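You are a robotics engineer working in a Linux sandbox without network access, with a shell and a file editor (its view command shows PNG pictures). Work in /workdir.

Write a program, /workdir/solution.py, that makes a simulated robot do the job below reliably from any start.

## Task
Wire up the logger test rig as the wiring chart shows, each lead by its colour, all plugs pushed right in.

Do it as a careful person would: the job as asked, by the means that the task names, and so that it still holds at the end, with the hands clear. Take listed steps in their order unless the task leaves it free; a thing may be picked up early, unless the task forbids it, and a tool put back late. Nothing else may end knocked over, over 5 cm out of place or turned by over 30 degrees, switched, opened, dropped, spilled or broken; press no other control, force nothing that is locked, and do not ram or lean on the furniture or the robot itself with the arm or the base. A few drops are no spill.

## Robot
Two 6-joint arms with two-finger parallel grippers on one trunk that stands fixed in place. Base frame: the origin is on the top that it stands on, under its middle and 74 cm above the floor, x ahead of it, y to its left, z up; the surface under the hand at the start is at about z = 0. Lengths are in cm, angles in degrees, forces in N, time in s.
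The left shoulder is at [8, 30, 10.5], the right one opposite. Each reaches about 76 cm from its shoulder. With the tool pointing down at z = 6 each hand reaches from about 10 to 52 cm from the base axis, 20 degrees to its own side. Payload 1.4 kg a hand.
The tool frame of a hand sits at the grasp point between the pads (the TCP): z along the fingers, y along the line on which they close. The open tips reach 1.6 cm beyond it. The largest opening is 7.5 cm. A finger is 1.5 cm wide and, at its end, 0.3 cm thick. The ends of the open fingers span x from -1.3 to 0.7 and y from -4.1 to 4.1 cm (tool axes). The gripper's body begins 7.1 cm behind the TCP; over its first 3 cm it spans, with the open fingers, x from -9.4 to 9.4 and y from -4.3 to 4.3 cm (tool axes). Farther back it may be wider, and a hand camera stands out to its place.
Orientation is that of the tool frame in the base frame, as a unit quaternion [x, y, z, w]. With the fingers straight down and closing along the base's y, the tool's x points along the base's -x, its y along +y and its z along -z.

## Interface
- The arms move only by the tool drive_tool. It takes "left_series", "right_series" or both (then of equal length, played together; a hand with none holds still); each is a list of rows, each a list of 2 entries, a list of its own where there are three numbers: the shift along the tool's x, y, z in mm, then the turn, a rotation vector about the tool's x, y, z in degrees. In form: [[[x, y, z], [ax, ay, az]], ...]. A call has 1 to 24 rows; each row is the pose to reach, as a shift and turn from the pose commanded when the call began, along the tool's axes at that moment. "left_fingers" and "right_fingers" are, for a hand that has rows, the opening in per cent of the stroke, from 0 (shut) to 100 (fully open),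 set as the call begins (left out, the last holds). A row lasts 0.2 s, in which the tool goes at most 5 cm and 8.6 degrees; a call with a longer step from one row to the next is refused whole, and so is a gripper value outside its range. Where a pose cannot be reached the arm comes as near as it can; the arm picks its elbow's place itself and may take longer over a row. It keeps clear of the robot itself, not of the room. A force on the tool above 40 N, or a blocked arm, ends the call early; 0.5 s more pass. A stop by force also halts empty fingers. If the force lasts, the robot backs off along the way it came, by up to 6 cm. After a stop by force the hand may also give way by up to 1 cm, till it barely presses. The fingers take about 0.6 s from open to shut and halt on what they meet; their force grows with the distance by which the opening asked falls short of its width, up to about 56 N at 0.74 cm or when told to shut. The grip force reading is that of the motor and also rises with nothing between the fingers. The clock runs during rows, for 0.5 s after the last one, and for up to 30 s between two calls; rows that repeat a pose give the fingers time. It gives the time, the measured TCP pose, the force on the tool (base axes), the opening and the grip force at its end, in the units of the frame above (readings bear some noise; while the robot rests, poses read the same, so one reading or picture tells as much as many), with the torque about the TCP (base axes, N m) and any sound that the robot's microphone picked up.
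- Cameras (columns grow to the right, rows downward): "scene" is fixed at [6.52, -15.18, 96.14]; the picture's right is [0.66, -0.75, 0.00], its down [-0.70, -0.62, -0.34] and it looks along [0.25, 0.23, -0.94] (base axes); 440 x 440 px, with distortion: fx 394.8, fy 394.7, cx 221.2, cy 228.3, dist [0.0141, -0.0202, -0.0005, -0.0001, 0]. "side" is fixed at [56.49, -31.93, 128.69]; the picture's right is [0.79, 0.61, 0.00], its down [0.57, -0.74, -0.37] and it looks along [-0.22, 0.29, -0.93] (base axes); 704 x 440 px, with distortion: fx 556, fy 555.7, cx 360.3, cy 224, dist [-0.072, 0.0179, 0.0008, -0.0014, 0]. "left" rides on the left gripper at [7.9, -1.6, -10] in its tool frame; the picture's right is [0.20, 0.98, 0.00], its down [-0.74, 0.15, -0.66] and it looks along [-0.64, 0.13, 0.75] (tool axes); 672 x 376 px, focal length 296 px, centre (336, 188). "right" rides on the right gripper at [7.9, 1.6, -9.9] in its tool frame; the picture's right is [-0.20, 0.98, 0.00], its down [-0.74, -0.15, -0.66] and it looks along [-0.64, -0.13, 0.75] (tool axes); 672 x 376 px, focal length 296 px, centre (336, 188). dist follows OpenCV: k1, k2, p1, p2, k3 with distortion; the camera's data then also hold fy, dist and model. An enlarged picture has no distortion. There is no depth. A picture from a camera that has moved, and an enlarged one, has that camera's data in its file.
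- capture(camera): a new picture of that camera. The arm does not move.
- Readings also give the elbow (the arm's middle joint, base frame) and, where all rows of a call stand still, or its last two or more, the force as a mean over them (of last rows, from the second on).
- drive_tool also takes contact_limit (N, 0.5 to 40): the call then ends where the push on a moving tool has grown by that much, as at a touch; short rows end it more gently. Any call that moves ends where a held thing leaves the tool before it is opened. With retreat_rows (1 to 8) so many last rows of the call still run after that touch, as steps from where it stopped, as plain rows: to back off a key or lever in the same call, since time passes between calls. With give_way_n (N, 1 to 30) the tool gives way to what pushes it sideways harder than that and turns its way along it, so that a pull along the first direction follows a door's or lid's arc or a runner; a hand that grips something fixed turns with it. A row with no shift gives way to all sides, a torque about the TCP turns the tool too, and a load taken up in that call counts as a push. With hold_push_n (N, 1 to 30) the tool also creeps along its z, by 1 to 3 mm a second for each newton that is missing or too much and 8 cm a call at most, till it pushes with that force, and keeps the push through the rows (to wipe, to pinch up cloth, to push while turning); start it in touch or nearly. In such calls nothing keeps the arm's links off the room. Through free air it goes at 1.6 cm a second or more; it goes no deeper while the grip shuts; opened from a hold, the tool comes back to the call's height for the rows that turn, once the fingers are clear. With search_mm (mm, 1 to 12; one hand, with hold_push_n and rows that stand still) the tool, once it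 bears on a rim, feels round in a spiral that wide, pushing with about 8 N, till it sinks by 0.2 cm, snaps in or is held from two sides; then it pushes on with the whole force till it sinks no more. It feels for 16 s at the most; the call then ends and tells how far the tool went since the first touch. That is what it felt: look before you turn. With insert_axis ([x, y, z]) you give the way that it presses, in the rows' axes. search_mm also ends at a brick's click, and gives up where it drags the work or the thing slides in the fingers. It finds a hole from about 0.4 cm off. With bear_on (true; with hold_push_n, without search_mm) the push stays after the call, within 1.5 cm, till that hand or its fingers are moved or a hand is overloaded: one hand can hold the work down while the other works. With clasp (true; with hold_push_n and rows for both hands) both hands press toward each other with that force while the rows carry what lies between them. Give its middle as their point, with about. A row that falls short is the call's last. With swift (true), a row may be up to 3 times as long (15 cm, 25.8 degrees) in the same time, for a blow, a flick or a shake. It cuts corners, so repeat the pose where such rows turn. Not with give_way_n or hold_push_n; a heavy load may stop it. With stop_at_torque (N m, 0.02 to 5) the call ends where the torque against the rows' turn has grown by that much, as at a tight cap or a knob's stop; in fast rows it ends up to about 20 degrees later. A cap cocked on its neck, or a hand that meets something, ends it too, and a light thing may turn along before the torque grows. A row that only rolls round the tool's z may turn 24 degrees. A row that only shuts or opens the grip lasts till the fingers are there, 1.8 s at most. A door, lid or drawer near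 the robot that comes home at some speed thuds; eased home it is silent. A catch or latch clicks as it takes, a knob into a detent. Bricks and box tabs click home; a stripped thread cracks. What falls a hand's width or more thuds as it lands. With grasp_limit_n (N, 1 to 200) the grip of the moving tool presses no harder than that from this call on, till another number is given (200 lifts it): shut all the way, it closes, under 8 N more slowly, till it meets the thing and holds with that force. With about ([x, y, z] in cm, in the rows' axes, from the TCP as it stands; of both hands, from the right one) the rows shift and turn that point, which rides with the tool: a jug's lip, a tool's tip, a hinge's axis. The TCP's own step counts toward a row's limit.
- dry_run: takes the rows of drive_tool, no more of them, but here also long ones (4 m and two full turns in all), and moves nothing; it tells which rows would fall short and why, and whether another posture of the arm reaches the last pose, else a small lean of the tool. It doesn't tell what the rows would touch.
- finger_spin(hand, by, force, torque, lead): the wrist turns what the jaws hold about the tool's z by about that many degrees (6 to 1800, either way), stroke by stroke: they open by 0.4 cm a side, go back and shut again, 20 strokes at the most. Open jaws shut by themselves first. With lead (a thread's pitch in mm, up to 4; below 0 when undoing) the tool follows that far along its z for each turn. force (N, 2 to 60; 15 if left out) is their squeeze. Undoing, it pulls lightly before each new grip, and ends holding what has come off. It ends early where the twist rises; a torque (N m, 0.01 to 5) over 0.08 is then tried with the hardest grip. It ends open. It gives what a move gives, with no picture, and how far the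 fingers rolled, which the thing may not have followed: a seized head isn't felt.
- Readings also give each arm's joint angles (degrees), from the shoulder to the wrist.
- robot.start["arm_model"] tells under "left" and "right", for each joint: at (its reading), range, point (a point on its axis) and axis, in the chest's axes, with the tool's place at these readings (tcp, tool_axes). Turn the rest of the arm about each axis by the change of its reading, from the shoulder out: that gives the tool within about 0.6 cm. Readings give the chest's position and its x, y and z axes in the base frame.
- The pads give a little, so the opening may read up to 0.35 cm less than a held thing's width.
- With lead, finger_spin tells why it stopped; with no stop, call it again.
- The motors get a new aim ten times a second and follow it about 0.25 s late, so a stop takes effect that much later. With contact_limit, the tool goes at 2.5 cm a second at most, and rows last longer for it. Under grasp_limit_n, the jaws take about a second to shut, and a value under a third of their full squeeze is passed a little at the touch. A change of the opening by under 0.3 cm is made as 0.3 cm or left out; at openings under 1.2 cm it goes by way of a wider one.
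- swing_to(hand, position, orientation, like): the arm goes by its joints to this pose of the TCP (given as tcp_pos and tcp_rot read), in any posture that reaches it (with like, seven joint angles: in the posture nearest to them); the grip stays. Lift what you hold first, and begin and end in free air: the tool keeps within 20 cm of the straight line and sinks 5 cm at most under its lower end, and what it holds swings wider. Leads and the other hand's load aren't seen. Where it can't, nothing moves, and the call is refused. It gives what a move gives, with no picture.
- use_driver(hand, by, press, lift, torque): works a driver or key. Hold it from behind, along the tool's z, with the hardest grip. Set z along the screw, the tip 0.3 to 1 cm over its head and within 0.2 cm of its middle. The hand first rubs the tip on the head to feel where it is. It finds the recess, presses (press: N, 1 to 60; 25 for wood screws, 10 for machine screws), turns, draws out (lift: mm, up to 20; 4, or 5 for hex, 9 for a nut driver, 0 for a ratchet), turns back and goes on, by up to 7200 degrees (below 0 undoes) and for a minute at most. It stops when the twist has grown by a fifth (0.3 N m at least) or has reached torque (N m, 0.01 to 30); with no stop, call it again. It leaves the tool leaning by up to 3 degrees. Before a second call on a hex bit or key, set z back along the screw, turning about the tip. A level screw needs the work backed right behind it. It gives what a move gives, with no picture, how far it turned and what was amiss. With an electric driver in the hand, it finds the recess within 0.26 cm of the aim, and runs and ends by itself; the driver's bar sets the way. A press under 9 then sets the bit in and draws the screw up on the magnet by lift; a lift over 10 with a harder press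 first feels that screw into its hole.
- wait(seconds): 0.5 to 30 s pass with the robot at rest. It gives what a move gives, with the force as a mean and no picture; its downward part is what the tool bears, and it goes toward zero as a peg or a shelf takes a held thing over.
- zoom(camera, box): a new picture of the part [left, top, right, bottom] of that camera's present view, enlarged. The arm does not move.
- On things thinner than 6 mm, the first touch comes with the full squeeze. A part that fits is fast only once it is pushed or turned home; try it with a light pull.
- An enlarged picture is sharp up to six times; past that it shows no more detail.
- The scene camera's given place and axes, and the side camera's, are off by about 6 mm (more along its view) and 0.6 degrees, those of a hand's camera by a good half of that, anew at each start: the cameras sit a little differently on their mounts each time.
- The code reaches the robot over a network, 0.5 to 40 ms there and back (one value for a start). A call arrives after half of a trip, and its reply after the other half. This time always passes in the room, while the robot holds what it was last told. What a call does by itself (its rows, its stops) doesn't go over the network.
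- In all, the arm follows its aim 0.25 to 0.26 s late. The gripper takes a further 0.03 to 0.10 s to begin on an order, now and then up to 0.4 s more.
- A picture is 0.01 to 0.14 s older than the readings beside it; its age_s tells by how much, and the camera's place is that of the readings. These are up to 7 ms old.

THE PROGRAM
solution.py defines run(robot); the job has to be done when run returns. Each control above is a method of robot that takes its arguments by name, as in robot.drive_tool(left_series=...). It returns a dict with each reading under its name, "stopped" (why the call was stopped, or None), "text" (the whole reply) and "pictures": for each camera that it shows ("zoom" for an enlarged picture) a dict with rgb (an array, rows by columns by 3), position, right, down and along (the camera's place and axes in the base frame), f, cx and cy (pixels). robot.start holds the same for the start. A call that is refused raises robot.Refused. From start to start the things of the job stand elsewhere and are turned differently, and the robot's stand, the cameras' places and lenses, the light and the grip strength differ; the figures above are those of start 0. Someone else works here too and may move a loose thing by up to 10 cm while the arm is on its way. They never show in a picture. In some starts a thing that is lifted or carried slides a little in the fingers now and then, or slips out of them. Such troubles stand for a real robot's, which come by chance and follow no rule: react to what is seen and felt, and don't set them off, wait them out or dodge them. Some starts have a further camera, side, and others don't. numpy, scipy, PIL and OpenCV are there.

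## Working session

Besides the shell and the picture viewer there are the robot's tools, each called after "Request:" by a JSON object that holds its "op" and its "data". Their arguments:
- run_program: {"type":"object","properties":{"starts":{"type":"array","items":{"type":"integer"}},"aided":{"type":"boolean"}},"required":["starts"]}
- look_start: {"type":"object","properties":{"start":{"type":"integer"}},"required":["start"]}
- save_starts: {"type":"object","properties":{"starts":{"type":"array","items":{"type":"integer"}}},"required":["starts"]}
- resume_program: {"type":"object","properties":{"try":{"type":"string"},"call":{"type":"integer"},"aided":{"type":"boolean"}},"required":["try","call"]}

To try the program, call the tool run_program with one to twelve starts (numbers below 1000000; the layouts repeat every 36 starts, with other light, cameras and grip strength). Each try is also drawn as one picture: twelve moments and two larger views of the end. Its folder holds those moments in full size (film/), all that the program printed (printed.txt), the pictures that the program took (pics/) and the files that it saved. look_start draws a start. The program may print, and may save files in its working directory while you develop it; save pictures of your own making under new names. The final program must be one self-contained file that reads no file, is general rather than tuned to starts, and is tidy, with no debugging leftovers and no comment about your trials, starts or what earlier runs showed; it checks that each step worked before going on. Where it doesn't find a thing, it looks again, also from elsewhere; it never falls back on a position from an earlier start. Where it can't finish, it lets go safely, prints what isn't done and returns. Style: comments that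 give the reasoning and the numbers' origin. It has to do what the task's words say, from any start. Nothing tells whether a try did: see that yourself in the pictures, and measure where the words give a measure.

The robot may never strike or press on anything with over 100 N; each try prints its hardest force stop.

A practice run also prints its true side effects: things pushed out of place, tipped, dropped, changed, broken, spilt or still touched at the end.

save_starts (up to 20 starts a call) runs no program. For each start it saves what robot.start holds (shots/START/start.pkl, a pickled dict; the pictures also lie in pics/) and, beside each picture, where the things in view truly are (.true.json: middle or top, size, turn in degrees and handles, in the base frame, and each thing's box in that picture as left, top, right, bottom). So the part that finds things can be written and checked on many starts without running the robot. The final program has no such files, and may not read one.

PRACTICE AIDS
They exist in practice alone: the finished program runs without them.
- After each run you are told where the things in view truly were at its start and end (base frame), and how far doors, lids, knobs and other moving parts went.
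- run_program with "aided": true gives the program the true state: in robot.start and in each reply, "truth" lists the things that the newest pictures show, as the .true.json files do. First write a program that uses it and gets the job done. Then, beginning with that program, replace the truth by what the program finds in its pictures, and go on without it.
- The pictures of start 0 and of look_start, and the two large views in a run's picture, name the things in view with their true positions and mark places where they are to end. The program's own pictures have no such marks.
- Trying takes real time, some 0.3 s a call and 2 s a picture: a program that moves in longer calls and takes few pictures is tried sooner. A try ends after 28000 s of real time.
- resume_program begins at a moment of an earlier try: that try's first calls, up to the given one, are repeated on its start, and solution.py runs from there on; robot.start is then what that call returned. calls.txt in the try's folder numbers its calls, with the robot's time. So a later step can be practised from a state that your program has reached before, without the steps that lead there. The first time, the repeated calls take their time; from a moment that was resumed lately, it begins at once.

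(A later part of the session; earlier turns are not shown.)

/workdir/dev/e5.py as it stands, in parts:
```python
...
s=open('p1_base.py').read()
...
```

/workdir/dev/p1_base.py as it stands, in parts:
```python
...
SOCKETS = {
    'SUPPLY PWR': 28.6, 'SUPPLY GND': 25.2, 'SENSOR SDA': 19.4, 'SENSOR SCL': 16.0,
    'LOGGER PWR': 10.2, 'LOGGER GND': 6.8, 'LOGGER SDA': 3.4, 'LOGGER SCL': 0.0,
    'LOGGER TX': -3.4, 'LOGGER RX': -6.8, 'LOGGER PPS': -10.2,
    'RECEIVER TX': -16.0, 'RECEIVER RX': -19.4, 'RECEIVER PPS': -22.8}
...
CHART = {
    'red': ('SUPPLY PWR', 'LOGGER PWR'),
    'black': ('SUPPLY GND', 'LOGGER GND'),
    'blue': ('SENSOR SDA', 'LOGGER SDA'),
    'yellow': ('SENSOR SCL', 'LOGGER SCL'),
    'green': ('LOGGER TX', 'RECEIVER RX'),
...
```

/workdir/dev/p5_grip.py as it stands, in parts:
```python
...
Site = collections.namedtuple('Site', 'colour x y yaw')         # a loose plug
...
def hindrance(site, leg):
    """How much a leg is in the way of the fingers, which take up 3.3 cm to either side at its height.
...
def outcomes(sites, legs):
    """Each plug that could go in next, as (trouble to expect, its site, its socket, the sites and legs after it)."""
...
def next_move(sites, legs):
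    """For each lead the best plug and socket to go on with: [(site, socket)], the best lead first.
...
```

```bash
cd /workdir/dev; n=$(grep -n "^Site\|^Leg" p5_grip.py | head -1 | cut -d: -f1); sed -n "$((n-8)),\$p" p5_grip.py; cat t_ord3.py | head -60
```

```text
# Which plug next
# ---------------------------------------------------------------------------------------------

# How a lead runs back from a socket, as (x, share of the way toward its other end): in an arch, or
# in a tight loop if its plugs have changed sides. Both were traced in pictures.
ARCH = np.array([(0, 0), (-5.5, 0.01), (-8, 0.09), (-11, 0.26), (-14, 0.4), (-15.3, 0.5)])
LOOP = np.array([(0, 0), (-5, 0.02), (-6.5, 0.16), (-8, 0.38), (-9, 0.56), (-11, 0.62), (-12.5, 0.5)])

Site = collections.namedtuple('Site', 'colour x y yaw')         # a loose plug
Leg = collections.namedtuple('Leg', 'socket end looped')        # half a lead; its other end is at y = end


@functools.lru_cache(100000)
def hindrance(site, leg):
    """How much a leg is in the way of the fingers, which take up 3.3 cm to either side at its height.

    At the rig's foot it counts thrice, since it cannot be pushed aside there.
    """
    shape, y = LOOP if leg.looped else ARCH, SOCKETS[leg.socket]
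    corners = shape[:, 0] + 1j * (y + shape[:, 1] * (leg.end - y))
    line = np.interp(np.linspace(0, len(shape) - 1, 40), np.arange(len(shape)), corners)
    fingers = site.x + 1j * site.y - np.exp(1j * np.radians(site.yaw)) * np.array([0, 1.5, 3, 4.5])
    return max(3.3 - np.abs(fingers[:, None] - line).min(), 0) ** 2 * np.interp(site.x, [-5, -2], [0.5, 1.5])


def outcomes(sites, legs):
    """Each plug that could go in next, as (trouble to expect, its site, its socket, the sites and legs after it)."""
    filled = {leg.socket for leg in legs}
    for site in sites:
        partners = [other for other in sites if other.colour == site.colour and other != site]
        for socket in set(CHART[site.colour]) - filled:
            y, other_y = SOCKETS[socket], SOCKETS[OTHER_END[socket]]
            cost, left = sum(hindrance(site, leg) for leg in legs), sites - {site, *partners}
            cost += cost ** 2 / 8       # one plug that is shut in is worse than several that are hard to get
            # Spacers stand beside the rig's right end, from x = -6 on. The loose plug of a half-wired lead
            # should not wait behind them, since work on other leads may shove it 6 cm ahead.
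            cost += sum(np.interp(other.x, [-7.5, -6.5], [2, 0]) for other in left
                        if other.y < SOCKETS['RECEIVER PPS'] - 1 and filled & set(CHART[other.colour]))
            if partners:
                # The other plug stays and turns outward till the two are 17 cm apart; then it is dragged.
                # If they end under 7 cm apart, it comes along toward the rig instead.
                # It should not be pushed or passed over, nor be left on the wrong side of this one, and few
                # leads should hang half wired at a time.
                _, x, end, _ = partners[0]
                side = np.sign(end - site.y)
                spread = side * (end - y)
                cost += (0.3 * max(spread - 17, 0) + max(2.5 - spread, 0) + 2 * (side * (other_y - y) < 0)
                         + 0.4 * sum(OTHER_END[other] not in filled for other in filled))
                end = y + side * np.clip(spread, -17, 17)
                yaw = side * np.clip(4 * (spread - 4) - 3 * (site.x + 4), 0, 70)
                x = min(x - site.x * np.interp(spread, [3, 8], [0.7, 0.08]), max(x, -1.4))
                yield cost, site, socket, (left | {Site(site.colour, x, end, yaw)}, legs | {Leg(socket, end, False)})
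            else:
                looped = (site.y - other_y) * (y - other_y) < 0
                others = {leg for leg in legs if leg.socket != OTHER_END[socket]}
                wired = {Leg(socket, other_y, looped), Leg(OTHER_END[socket], y, looped)}
                yield cost, site, socket, (left, frozenset(others | wired))


def next_move(sites, legs):
    """For each lead the best plug and socket to go on with: [(site, socket)], the best lead first.

    Leads that are in cover loose plugs, so the order matters. A beam search plays the rest through.
    """
    def outlook(item):
        (sites, legs), cost = item
        return cost + sum(hindrance(site, leg) for site in sites for leg in legs)

    totals = []
    for cost, site, socket, state in outcomes(frozenset(sites), frozenset(legs)):
        beam = {state: cost}
        for _ in range(len(sites) - 1):
            grown = {}
            for state, paid in beam.items():
                for cost, _, _, after in outcomes(*state):
                    grown[after] = min(paid + cost, grown.get(after, np.inf))
            beam = dict(sorted(grown.items(), key=outlook)[:12])
        totals.append((min(beam.values()), site, socket))
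    return [(site, socket) for _, site, socket in sorted(totals)]
import pickle,sys,ast
from multiprocessing import Pool
src=''.join(open(f).read() for f in('p1_base.py','p2_arm.py','p3_rig.py','p4_see.py','p5_grip.py'))
if sys.argv[1] not in('base','same'):
    for A,B in zip(sys.argv[1::2],sys.argv[2::2]):
        assert src.count(A)==1,A
        src=src.replace(A,B)
exec(src); S=pickle.load(open('sites.pkl','rb'))
AB={'RECEIVER RX':'rRX','RECEIVER TX':'rTX','RECEIVER PPS':'rP','LOGGER TX':'lTX','LOGGER RX':'lRX','LOGGER PPS':'lP'}
def work(k):
    st=frozenset(Site(*s) for s in S[k]),frozenset(); o=''; tot=0
    while st[0]:
        site,so=next_move(*st)[0]; h=sum(hindrance(site,g) for g in st[1])
        c,_,_,st=[x for x in outcomes(*st) if x[1]==site and x[2]==so][0]; tot+=c
        o+='%s(%.0f,%.0f)%s%s '%(site.colour[:3] if so not in AB else site.colour[0],site.x,site.y,AB.get(so,'>%.0f'%SOCKETS[so]),'!%.0f'%h if h>.5 else '')
    return o,tot
if __name__=='__main__':
    with Pool(2) as P: out=dict(zip(sorted(S),P.map(work,sorted(S))))
    if sys.argv[1]=='base': pickle.dump(out,open('ord_base.pkl','wb'))
    B=pickle.load(open('ord_base.pkl','rb'))
    half=lambda o,r:' '.join(w for w in o.split() if (w[1]=='(')==r)
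    for k in out:
        for r in (True,False):
            if half(out[k][0],r)!=half(B[k][0],r): print(k,'%.1f'%B[k][1],half(B[k][0],r)); print('  ->%.1f'%out[k][1],half(out[k][0],r))
```

```bash
cd /workdir/dev; sed -n '/^554 /,/^690 /p' ../runs/055_start281/notes.txt | sed -e 's/  */ /g' | cut -c1-150 | grep -vE " (tap|push|in|look|cal)\b" | head -50; cat L.py; ls ../runs/055_start281/pics | awk -F_ '$1>=540 && $1<=700' | grep left.png | tr '\n' ' '
```

```text
554 study yellow [-6.08 15.39 0.61] -12.17 0.02 0.93 1.00
554 way True 0.00 [0. 0. 0.] [-0.58 -0.03 1. ]
554 plan SENSOR SCL left plugging [35. 1.8 15. 16. 2.57] 0 cost 0.87 2.01
558 perch 0.96 1.00 [ 0.03 0.06 -0.02 0.02 0.55 -0.46]
565 closed 1.09 [0.12 0.03 0.2 ] 0
565 way True 0.00 [0. 0. 0.] [-0.58 -0.03 1. ]
571 grip 0.82 [ 0.2 0.03 -0.1 1.52 6.16 1.68]
571 room 0.67 0
579 grip 0.87 [-0.04 0.01 0.04 -0.01 0.13 0.11]
593 inspect SENSOR SCL 1.32 0.77 1.00
596 find yellow [(1.5, [-5.7, 11.3]), (0.85, [-2.4, 16.6])]
599 find yellow [(1.51, [-5.7, 11.3]), (1.14, [-2.2, 17.1])]
611 study yellow [-6.98 11.43 0.59] -7.17 0.02 0.91 1.00
611 way True 0.00 [0. 0. 0.] [-0.59 0.08 1. ]
611 plan LOGGER SCL left plugging [35. 1.8 0. -8. 2.6] -2 cost 0.22 0.56
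615 perch 0.83 0.92 [-0.04 0.01 -0.05 -0.08 0.69 -0.27]
619 closed 1.22 [0.08 0.01 0.06] 0
619 way True 0.00 [0. 0. 0.] [-0.59 0.08 1. ]
625 grip 0.91 [-0.04 -0.01 0.03 8.79 -0.97 -0.23]
625 room 0.31 0
632 lag 1.22 [-4.91 0.01 8.87]
633 lag 1.00 [-4.91 0.01 7.42]
634 lag 0.89 [-4.91 0.01 5.97]
636 grip 0.85 [ 0.07 0.01 -0.02 0.17 -0.14 0.05]
645 grip 0.86 [-0.01 -0.01 0. 0.13 0.02 -0.24]
651 grip 0.89 [ 0.04 -0.02 -0.14 17.99 -0.82 -0.14]
668 inspect LOGGER SCL 1.26 0.76 1.00
671 inspect LOGGER SCL 1.25 0.78 1.00
674 inspect LOGGER SCL 1.26 0.75 1.00
678 find red [(1.55, [-5.0, 19.3]), (1.54, [-4.9, 23.3])]
690 study red [-6.25 19.35 0.57] -0.88 0.02 0.95 1.00
# dev: loads a run; R.view(n) gives the View of call n
import pickle,sys,time,types,glob
exec(''.join(open(f).read() for f in('p1_base.py','p2_arm.py','p3_rig.py','p4_see.py','p5_grip.py')))
np.set_printoptions(precision=2,suppress=True,linewidth=170)
from mont import mont
class Run:
    def __init__(s,name):
        s.dir=sorted(glob.glob(f'../runs/{name}'))[-1]; s.D=pickle.load(open(s.dir+'/log.pkl','rb')); s.rb=types.SimpleNamespace(start=s.D['start']); s.notes=s.D['notes']; s.calls=sorted(k for k in s.D['views'] if k)
    def view(s,n):
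        d=s.D['views'][n]; a=Arm(s.rb,d['hand'],d.get('filled',set())); a.errors,a.lash,a.joints,a.opening,a.wood=d['errors'],d['lash'],d['joints'],d['opening'],d['wood']
        p=list(s.D['log'][n-1][2]['pictures'].values())[0]; return View(dict(p,rgb=cv2.imdecode(p['rgb'],1)),a)
    def picture(s,n,dots=True):
        v=s.view(n); im=v.rgb[...,::-1].copy()
        for m,tag,T,p in s.notes:
            if m==n and p is not None and dots:
                for u in v.project(apply(p,plug_edges(apply(inv(p),T[:3,3]))[0]),T): cv2.circle(im,(int(u[0]*16),int(u[1]*16)),22,(255,0,255),-1,cv2.LINE_AA,4)
        return im
BGR=dict(red=(0,0,255),black=(0,0,0),blue=(255,0,0),yellow=(0,255,255),green=(0,200,0),orange=(0,128,255),white=(255,255,255),wood=(110,130,140))
def paint(v):
    im=sum(v.shares[c][...,None]*np.array(b) for c,b in BGR.items()); im[v.blind]=im[v.blind]*.5+(100,0,100); return np.clip(im,0,255).astype(np.uint8)
if __name__=='__main__':
    R=Run(sys.argv[1]); a=sys.argv[4]
    if ':' in a: lo,hi=map(int,a.split(':')); N=[n for n in R.calls if lo<=n<=hi]
    elif a[0].isalpha(): N=[n for n,t,_,_ in R.notes if t==a]
    else: N=[min(R.calls,key=lambda c:abs(c-int(x))) for x in a.split(',')]
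    if len(sys.argv)>5: N=N[slice(*[int(x) if x else None for x in sys.argv[5].split(':')])]
    mont([R.picture(n) for n in N],int(sys.argv[2]),'v/a.png',float(sys.argv[3]),N)
589_left.png 592_left.png 595_left.png 598_left.png 601_left.png 627_left.png 642_left.png 645_left.png 648_left.png 651_left.png 654_left.png 657_left.png 660_left.png 686_left.png 695_left.png 
```

```bash
cd /workdir/dev; python3 L.py 055_start281 3 0.75 44,183,550,595,607,635,667,677,686
```

```text
(no output)
```

View /workdir/dev/v/a.png

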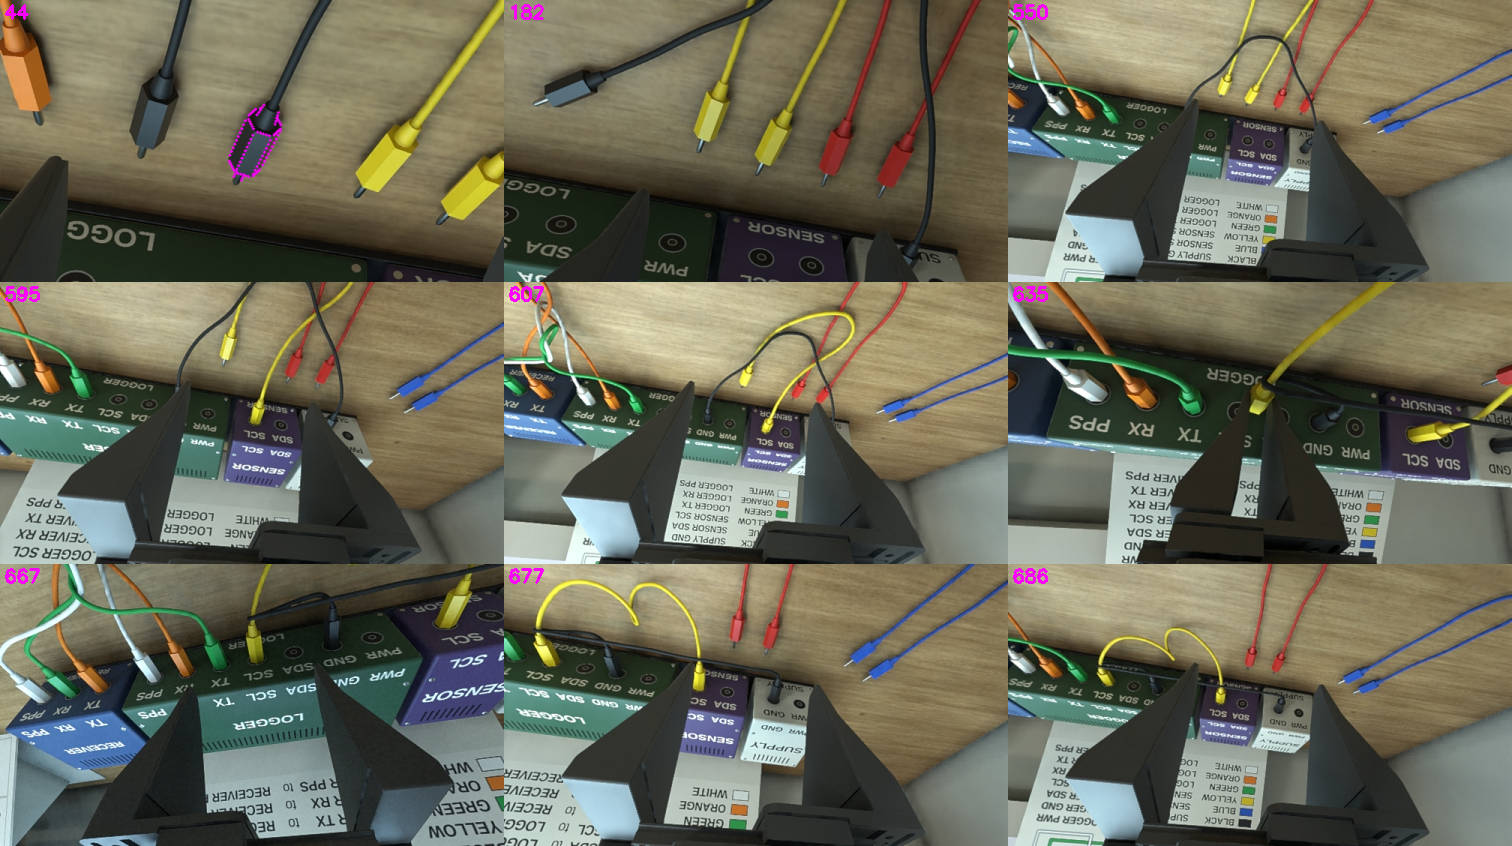

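```bash
cd /workdir/dev
cat > t_ord4.py <<'E'
import pickle,sys
from multiprocessing import Pool
src=''.join(open(f).read() for f in('p1_base.py','p2_arm.py','p3_rig.py','p4_see.py','p5_grip.py'))
W=float(sys.argv[1]); FREE=float(sys.argv[2])
A="            if partners:\n                # The other plug stays"
assert src.count(A)==1
src=src.replace(A,f"            cost += {W}*max(over(site,socket,legs)-{FREE},0)\n"+A)
exec(src); S=pickle.load(open('sites.pkl','rb'))
def over(site,socket,legs):
    f={l.socket for l in legs}; best=0
    for a,b in CHART.values():
        if a in f and b in f:
            lo,hi=sorted((SOCKETS[a],SOCKETS[b]))
            if lo<site.y<hi: best=max(best,lo-SOCKETS[socket],SOCKETS[socket]-hi)
    return best
def work(k):
    st=frozenset(Site(*s) for s in S[k]),frozenset(); o=[]; tot=0
    while st[0]:
        site,so=next_move(*st)[0]; h=sum(hindrance(site,g) for g in st[1]); ov=over(site,so,st[1])
        c,_,_,st=[x for x in outcomes(*st) if x[1]==site and x[2]==so][0]; tot+=c-W*max(ov-FREE,0)
        o.append((site.colour,'%s(%.0f,%.0f)>%.0f%s%s'%(site.colour[:3],site.x,site.y,SOCKETS[so],'!%.0f'%h if h>.5 else '','^%.0f'%ov if ov>4 else '')))
    return o,tot
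if __name__=='__main__':
    with Pool(2) as P: out=dict(zip(sorted(S),P.map(work,sorted(S))))
    if W==0:
        pickle.dump(out,open('ord_base4.pkl','wb'))
        for k in out:
            w=[t for c,t in out[k][0] if '^' in t]
            if w: print(k,'%.1f'%out[k][1],*w)
    B=pickle.load(open('ord_base4.pkl','rb'))
    half=lambda o,r:' '.join(t for c,t in o if (c in('green','orange','white'))==r)
    for k in out:
        for r in (True,False):
            if half(out[k][0],r)!=half(B[k][0],r): print(k,'%.1f'%B[k][1],half(B[k][0],r)); print('  ->%.1f'%out[k][1],half(out[k][0],r))
E
time python3 t_ord4.py 0 4; python3 t_ord4.py 0.7 4
```

```text
0 15.1 bla(-4,6)>25^9
1 15.3 bla(-6,0)>25!5^9
2 11.2 yel(-6,14)>0^7
3 24.1 whi(-3,-13)>-23!2^7
4 16.5 red(-16,15)>29^13
5 16.4 bla(-3,5)>25!4^9
7 25.8 blu(-8,24)>3!5^7
8 24.8 bla(-7,0)>25!3^9
10 11.4 yel(-1,13)>0^7
11 21.4 blu(-9,21)>3!3^7
12 19.3 yel(-6,8)>0!3^7
13 10.6 bla(-1,4)>25!1^9
14 19.9 blu(-6,28)>3!4^7
17 17.4 yel(-2,13)>0!2^10
19 15.8 yel(-3,12)>0^7
20 17.3 bla(-2,4)>25!1^9
21 10.7 bla(-4,6)>25^9
23 17.7 gre(-2,-17)>-3!1^7 bla(-2,5)>25!5^9
24 21.4 bla(-2,4)>25!1^9
25 17.8 bla(-4,4)>25!3^9
26 19.1 gre(-6,-18)>-3!5^7 bla(-3,4)>25!2^9
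27 13.9 bla(-3,5)>25!3^9
29 17.6 gre(-6,-20)>-3!3^7
30 22.2 red(-7,19)>29!1^9
32 14.7 bla(-1,5)>25!3^9
33 17.7 whi(-6,-14)>-23!3^7 yel(-2,12)>0^7
34 12.5 yel(-2,20)>0^10
35 19.6 bla(-2,10)>25!1^9
0 15.1 yel(-8,11)>0 yel(-6,14)>16 bla(-4,6)>25^9 bla(-4,8)>7 red(-8,18)>10!4 blu(-5,28)>19 blu(-4,32)>3 red(-7,22)>29!2
  ->15.5 bla(-4,6)>25 yel(-8,11)>0 yel(-6,14)>16 bla(-4,8)>7 red(-8,18)>10!4 blu(-5,28)>19 blu(-4,32)>3 red(-7,22)>29!2
2 11.2 red(-6,24)>29 bla(-9,10)>25 bla(-9,8)>7 yel(-6,14)>0^7 yel(-6,17)>16 red(-5,22)>10!4 blu(-7,30)>19 blu(-8,34)>3
  ->11.2 red(-6,24)>29 bla(-9,10)>25 yel(-6,14)>0 bla(-9,8)>7 yel(-6,17)>16 red(-5,22)>10!4 blu(-7,30)>19 blu(-8,34)>3
4 16.5 bla(-3,1)>7 yel(-5,9)>0 yel(-4,13)>16 bla(-4,-3)>25!1 blu(-11,22)>19 blu(-8,26)>3!1 red(-16,15)>29^13 red(-14,12)>10!4
  ->17.5 blu(-10,26)>19 red(-16,15)>29 bla(-3,1)>7 yel(-5,9)>0 yel(-4,13)>16 red(-14,12)>10!1 blu(-4,22)>3^7 bla(-4,-3)>25!1
5 16.4 bla(-9,1)>7 yel(-5,9)>0!1 yel(-4,13)>16 red(-6,19)>10 red(-5,23)>29 bla(-3,5)>25!4^9 blu(-10,30)>19 blu(-8,34)>3
  ->16.7 bla(-9,5)>25 yel(-5,9)>0 bla(-8,8)>7 yel(-4,13)>16!2 red(-6,19)>10!3 red(-5,23)>29!1 blu(-10,30)>19 blu(-8,34)>3
8 24.8 bla(-10,4)>7 blu(-6,28)>19 yel(-5,8)>0!3 yel(-5,11)>16 red(-8,16)>10!1 blu(-3,31)>3 red(-6,20)>29!2 bla(-7,0)>25!3^9
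  ->25.9 bla(-10,4)>25 yel(-5,8)>0 yel(-5,11)>16 bla(-9,8)>7!5 blu(-6,28)>19 red(-8,16)>10!3 blu(-3,31)>3 red(-6,20)>29!2
10 11.4 red(-6,24)>29 bla(-8,9)>25 bla(-7,8)>7 yel(-4,17)>16 yel(-1,13)>0^7 red(-6,20)>10!4 blu(-5,35)>19 blu(-5,36)>3
  ->13.0 red(-6,24)>29 bla(-8,9)>25 yel(-4,13)>0 bla(-7,8)>7 yel(-4,17)>16 red(-6,20)>10!4 blu(-5,35)>19 blu(-5,36)>3
12 19.3 yel(-5,12)>16 red(-9,18)>10 red(-8,22)>29 bla(-3,3)>7 bla(-3,-1)>25 yel(-6,8)>0!3^7 blu(-5,31)>19!1 blu(-5,35)>3
  ->21.2 red(-8,22)>29 bla(-3,3)>25 yel(-7,8)>0 yel(-5,12)>16 bla(-3,8)>7 red(-8,18)>10!4 blu(-5,31)>19!1 blu(-5,35)>3
14 19.9 bla(-6,-1)>7 blu(-7,24)>19 red(-6,17)>29!1 red(-6,13)>10 bla(-8,-4)>25 yel(-9,9)>16 yel(-8,5)>0 blu(-6,28)>3!4^7
  ->20.8 red(-6,13)>10 yel(-9,9)>16 yel(-8,5)>0 blu(-7,24)>3 red(-5,17)>29!2 blu(-6,20)>19!2 bla(-6,-1)>7!3 bla(-8,-4)>25
17 17.4 red(-10,22)>10 red(-9,25)>29 bla(-9,9)>25 bla(-8,8)>7!4 yel(-5,17)>16 yel(-2,13)>0!2^10 blu(7,34)>19 blu(6,36)>3
  ->17.7 bla(-9,9)>25 yel(-5,13)>0 bla(-8,8)>7 yel(-4,17)>16 blu(7,34)>19 blu(6,36)>3 red(-10,25)>29 red(-8,22)>10!5
19 15.8 red(-8,24)>29 bla(-8,7)>25 bla(-8,8)>7 yel(-6,16)>16 yel(-3,12)>0^7 red(-9,20)>10!4 blu(-5,33)>19 blu(-3,36)>3
  ->16.8 red(-8,24)>29 bla(-8,7)>25 yel(-6,12)>0 bla(-8,8)>7 yel(-6,16)>16!1 red(-9,20)>10!4 blu(-5,33)>19 blu(-3,36)>3
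21 10.7 yel(-6,12)>0 yel(-5,16)>16 bla(-4,6)>25^9 bla(-3,8)>7 red(-5,20)>10!1 red(-5,24)>29!2 blu(-10,30)>19 blu(-11,33)>3
  ->11.1 bla(-4,6)>25 yel(-6,12)>0 yel(-5,16)>16 bla(-3,8)>7 red(-5,20)>10!1 red(-5,24)>29!2 blu(-10,30)>19 blu(-11,33)>3
24 21.4 bla(-4,0)>7 yel(-4,8)>0!2 yel(-4,12)>16 red(-10,18)>10 red(-10,22)>29 bla(-2,4)>25!1^9 blu(-10,30)>19 blu(-8,34)>3
  ->23.0 red(-11,22)>29 bla(-5,4)>25 yel(-4,8)>0 yel(-4,12)>16 bla(-4,8)>7 red(-10,18)>10!5 blu(-10,30)>19 blu(-8,34)>3
27 13.9 yel(-5,14)>0 yel(-5,17)>16 bla(-4,8)>7 red(-7,22)>10 red(-6,26)>29 bla(-3,5)>25!3^9 blu(-5,33)>19 blu(-4,36)>3
  ->17.0 red(-7,26)>29 bla(-4,8)>25 yel(-5,14)>0 bla(-6,8)>7 yel(-5,17)>16 red(-6,22)>10!5 blu(-5,33)>19 blu(-4,36)>3
30 22.2 bla(-8,2)>7 yel(-8,7)>0!2 yel(-8,11)>16 blu(-9,26)>19 red(-8,15)>10!3 blu(-8,30)>3 red(-7,19)>29!1^9 bla(-7,-2)>25!1
  ->24.1 bla(-8,2)>7 yel(-8,7)>0!2 yel(-8,11)>16 blu(-9,26)>3 red(-8,15)>10!3 red(-7,19)>29 blu(-8,20)>19!2 bla(-7,-2)>25
32 14.7 bla(-7,8)>7 yel(-6,13)>0 yel(-6,17)>16 red(-9,22)>10 red(-8,26)>29 bla(-1,5)>25!3^9 blu(5,37)>19 blu(4,36)>3
  ->16.5 red(-8,26)>29 bla(-7,8)>25 yel(-6,13)>0 bla(-6,8)>7 yel(-6,17)>16 red(-7,22)>10!4 blu(5,37)>19 blu(4,36)>3
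33 17.7 whi(-12,-10)>-10 ora(-8,-6)>-16 ora(-7,-2)>-7 gre(-10,-21)>-3 gre(-10,-20)>-19 whi(-6,-14)>-23!3^7
  ->18.4 whi(-12,-14)>-23 whi(-11,-10)>-10 ora(-8,-6)>-16 ora(-7,-2)>-7 gre(-10,-21)>-19!3 gre(-7,-25)>-3!1
33 17.7 blu(-6,29)>19 bla(-8,6)>25 bla(-8,8)>7 yel(-4,16)>16 yel(-2,12)>0^7 blu(-5,33)>3 red(-8,26)>29!1 red(-7,22)>10!4
  ->18.4 bla(-8,6)>25 blu(-6,29)>19 yel(-4,12)>0 bla(-8,8)>7 yel(-4,16)>16 blu(-5,33)>3 red(-8,26)>29!1 red(-7,22)>10!4
34 12.5 gre(-11,-19)>-3 gre(-10,-20)>-19 whi(-7,-12)>-23!1 whi(-5,-9)>-10 ora(-9,-3)>-16!1 ora(-8,0)>-7!1
  ->15.7 ora(-9,-3)>-7 gre(-11,-19)>-3 gre(-10,-20)>-19 whi(-7,-12)>-23!1 whi(-5,-9)>-10!1 ora(-7,0)>-16
34 12.5 yel(-7,15)>16 red(-11,23)>10 red(-9,26)>29 bla(-9,10)>25 bla(-9,8)>7!2 yel(-2,20)>0^10 blu(-11,33)>19 blu(-13,36)>3
  ->15.7 bla(-9,10)>25 yel(-7,15)>0 bla(-9,8)>7 yel(-6,17)>16 blu(-11,33)>19 blu(-13,36)>3 red(-11,23)>10!2 red(-9,26)>29!3
35 19.6 bla(-6,6)>7 yel(-7,13)>0 yel(-7,17)>16 red(-8,24)>29 bla(-2,10)>25!1^9 red(-7,21)>10!5 blu(-8,32)>19 blu(-9,36)>3
  ->20.3 bla(-6,6)>7 red(-8,24)>29 yel(-7,13)>0 bla(-2,10)>25!1 yel(-7,17)>16 red(-7,21)>10!5 blu(-8,32)>19 blu(-9,36)>3
real	1m3.599s
user	1m53.395s
sys	0m0.060s
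```

```bash
cd /workdir; for r in 056_start332 057_start367 058_start355; do cmp solution.py runs/$r/solution.py && echo same as $r; done; cmp solution.py dev/old/final2.py && python3 dev/lint.py solution.py; cat runs/05[678]_start*/printed.txt | sed -E 's/Setback with [a-z]+: //; s/stopped in row [0-9]+ \([a-z]+ hand\): //' | cut -c1-50 | sort | uniq -c; grep -l Setback runs/05[678]_start*/printed.txt
```

```text
same as 056_start332
same as 057_start367
same as 058_start355
1979 lines
     36 All 14 plugs are right in.
      4 a lead has caught
      1 a lead has caught on the pin
      1 a pose was out of reach
      6 the fingers did not close on the plug alone
      1 the force on the tool passed its limit at 40 N (th
      5 the held thing left the tool; the commanded pose i
runs/056_start334/printed.txt
runs/057_start358/printed.txt
runs/057_start365/printed.txt
runs/057_start367/printed.txt
runs/058_start349/printed.txt
runs/058_start353/printed.txt
```

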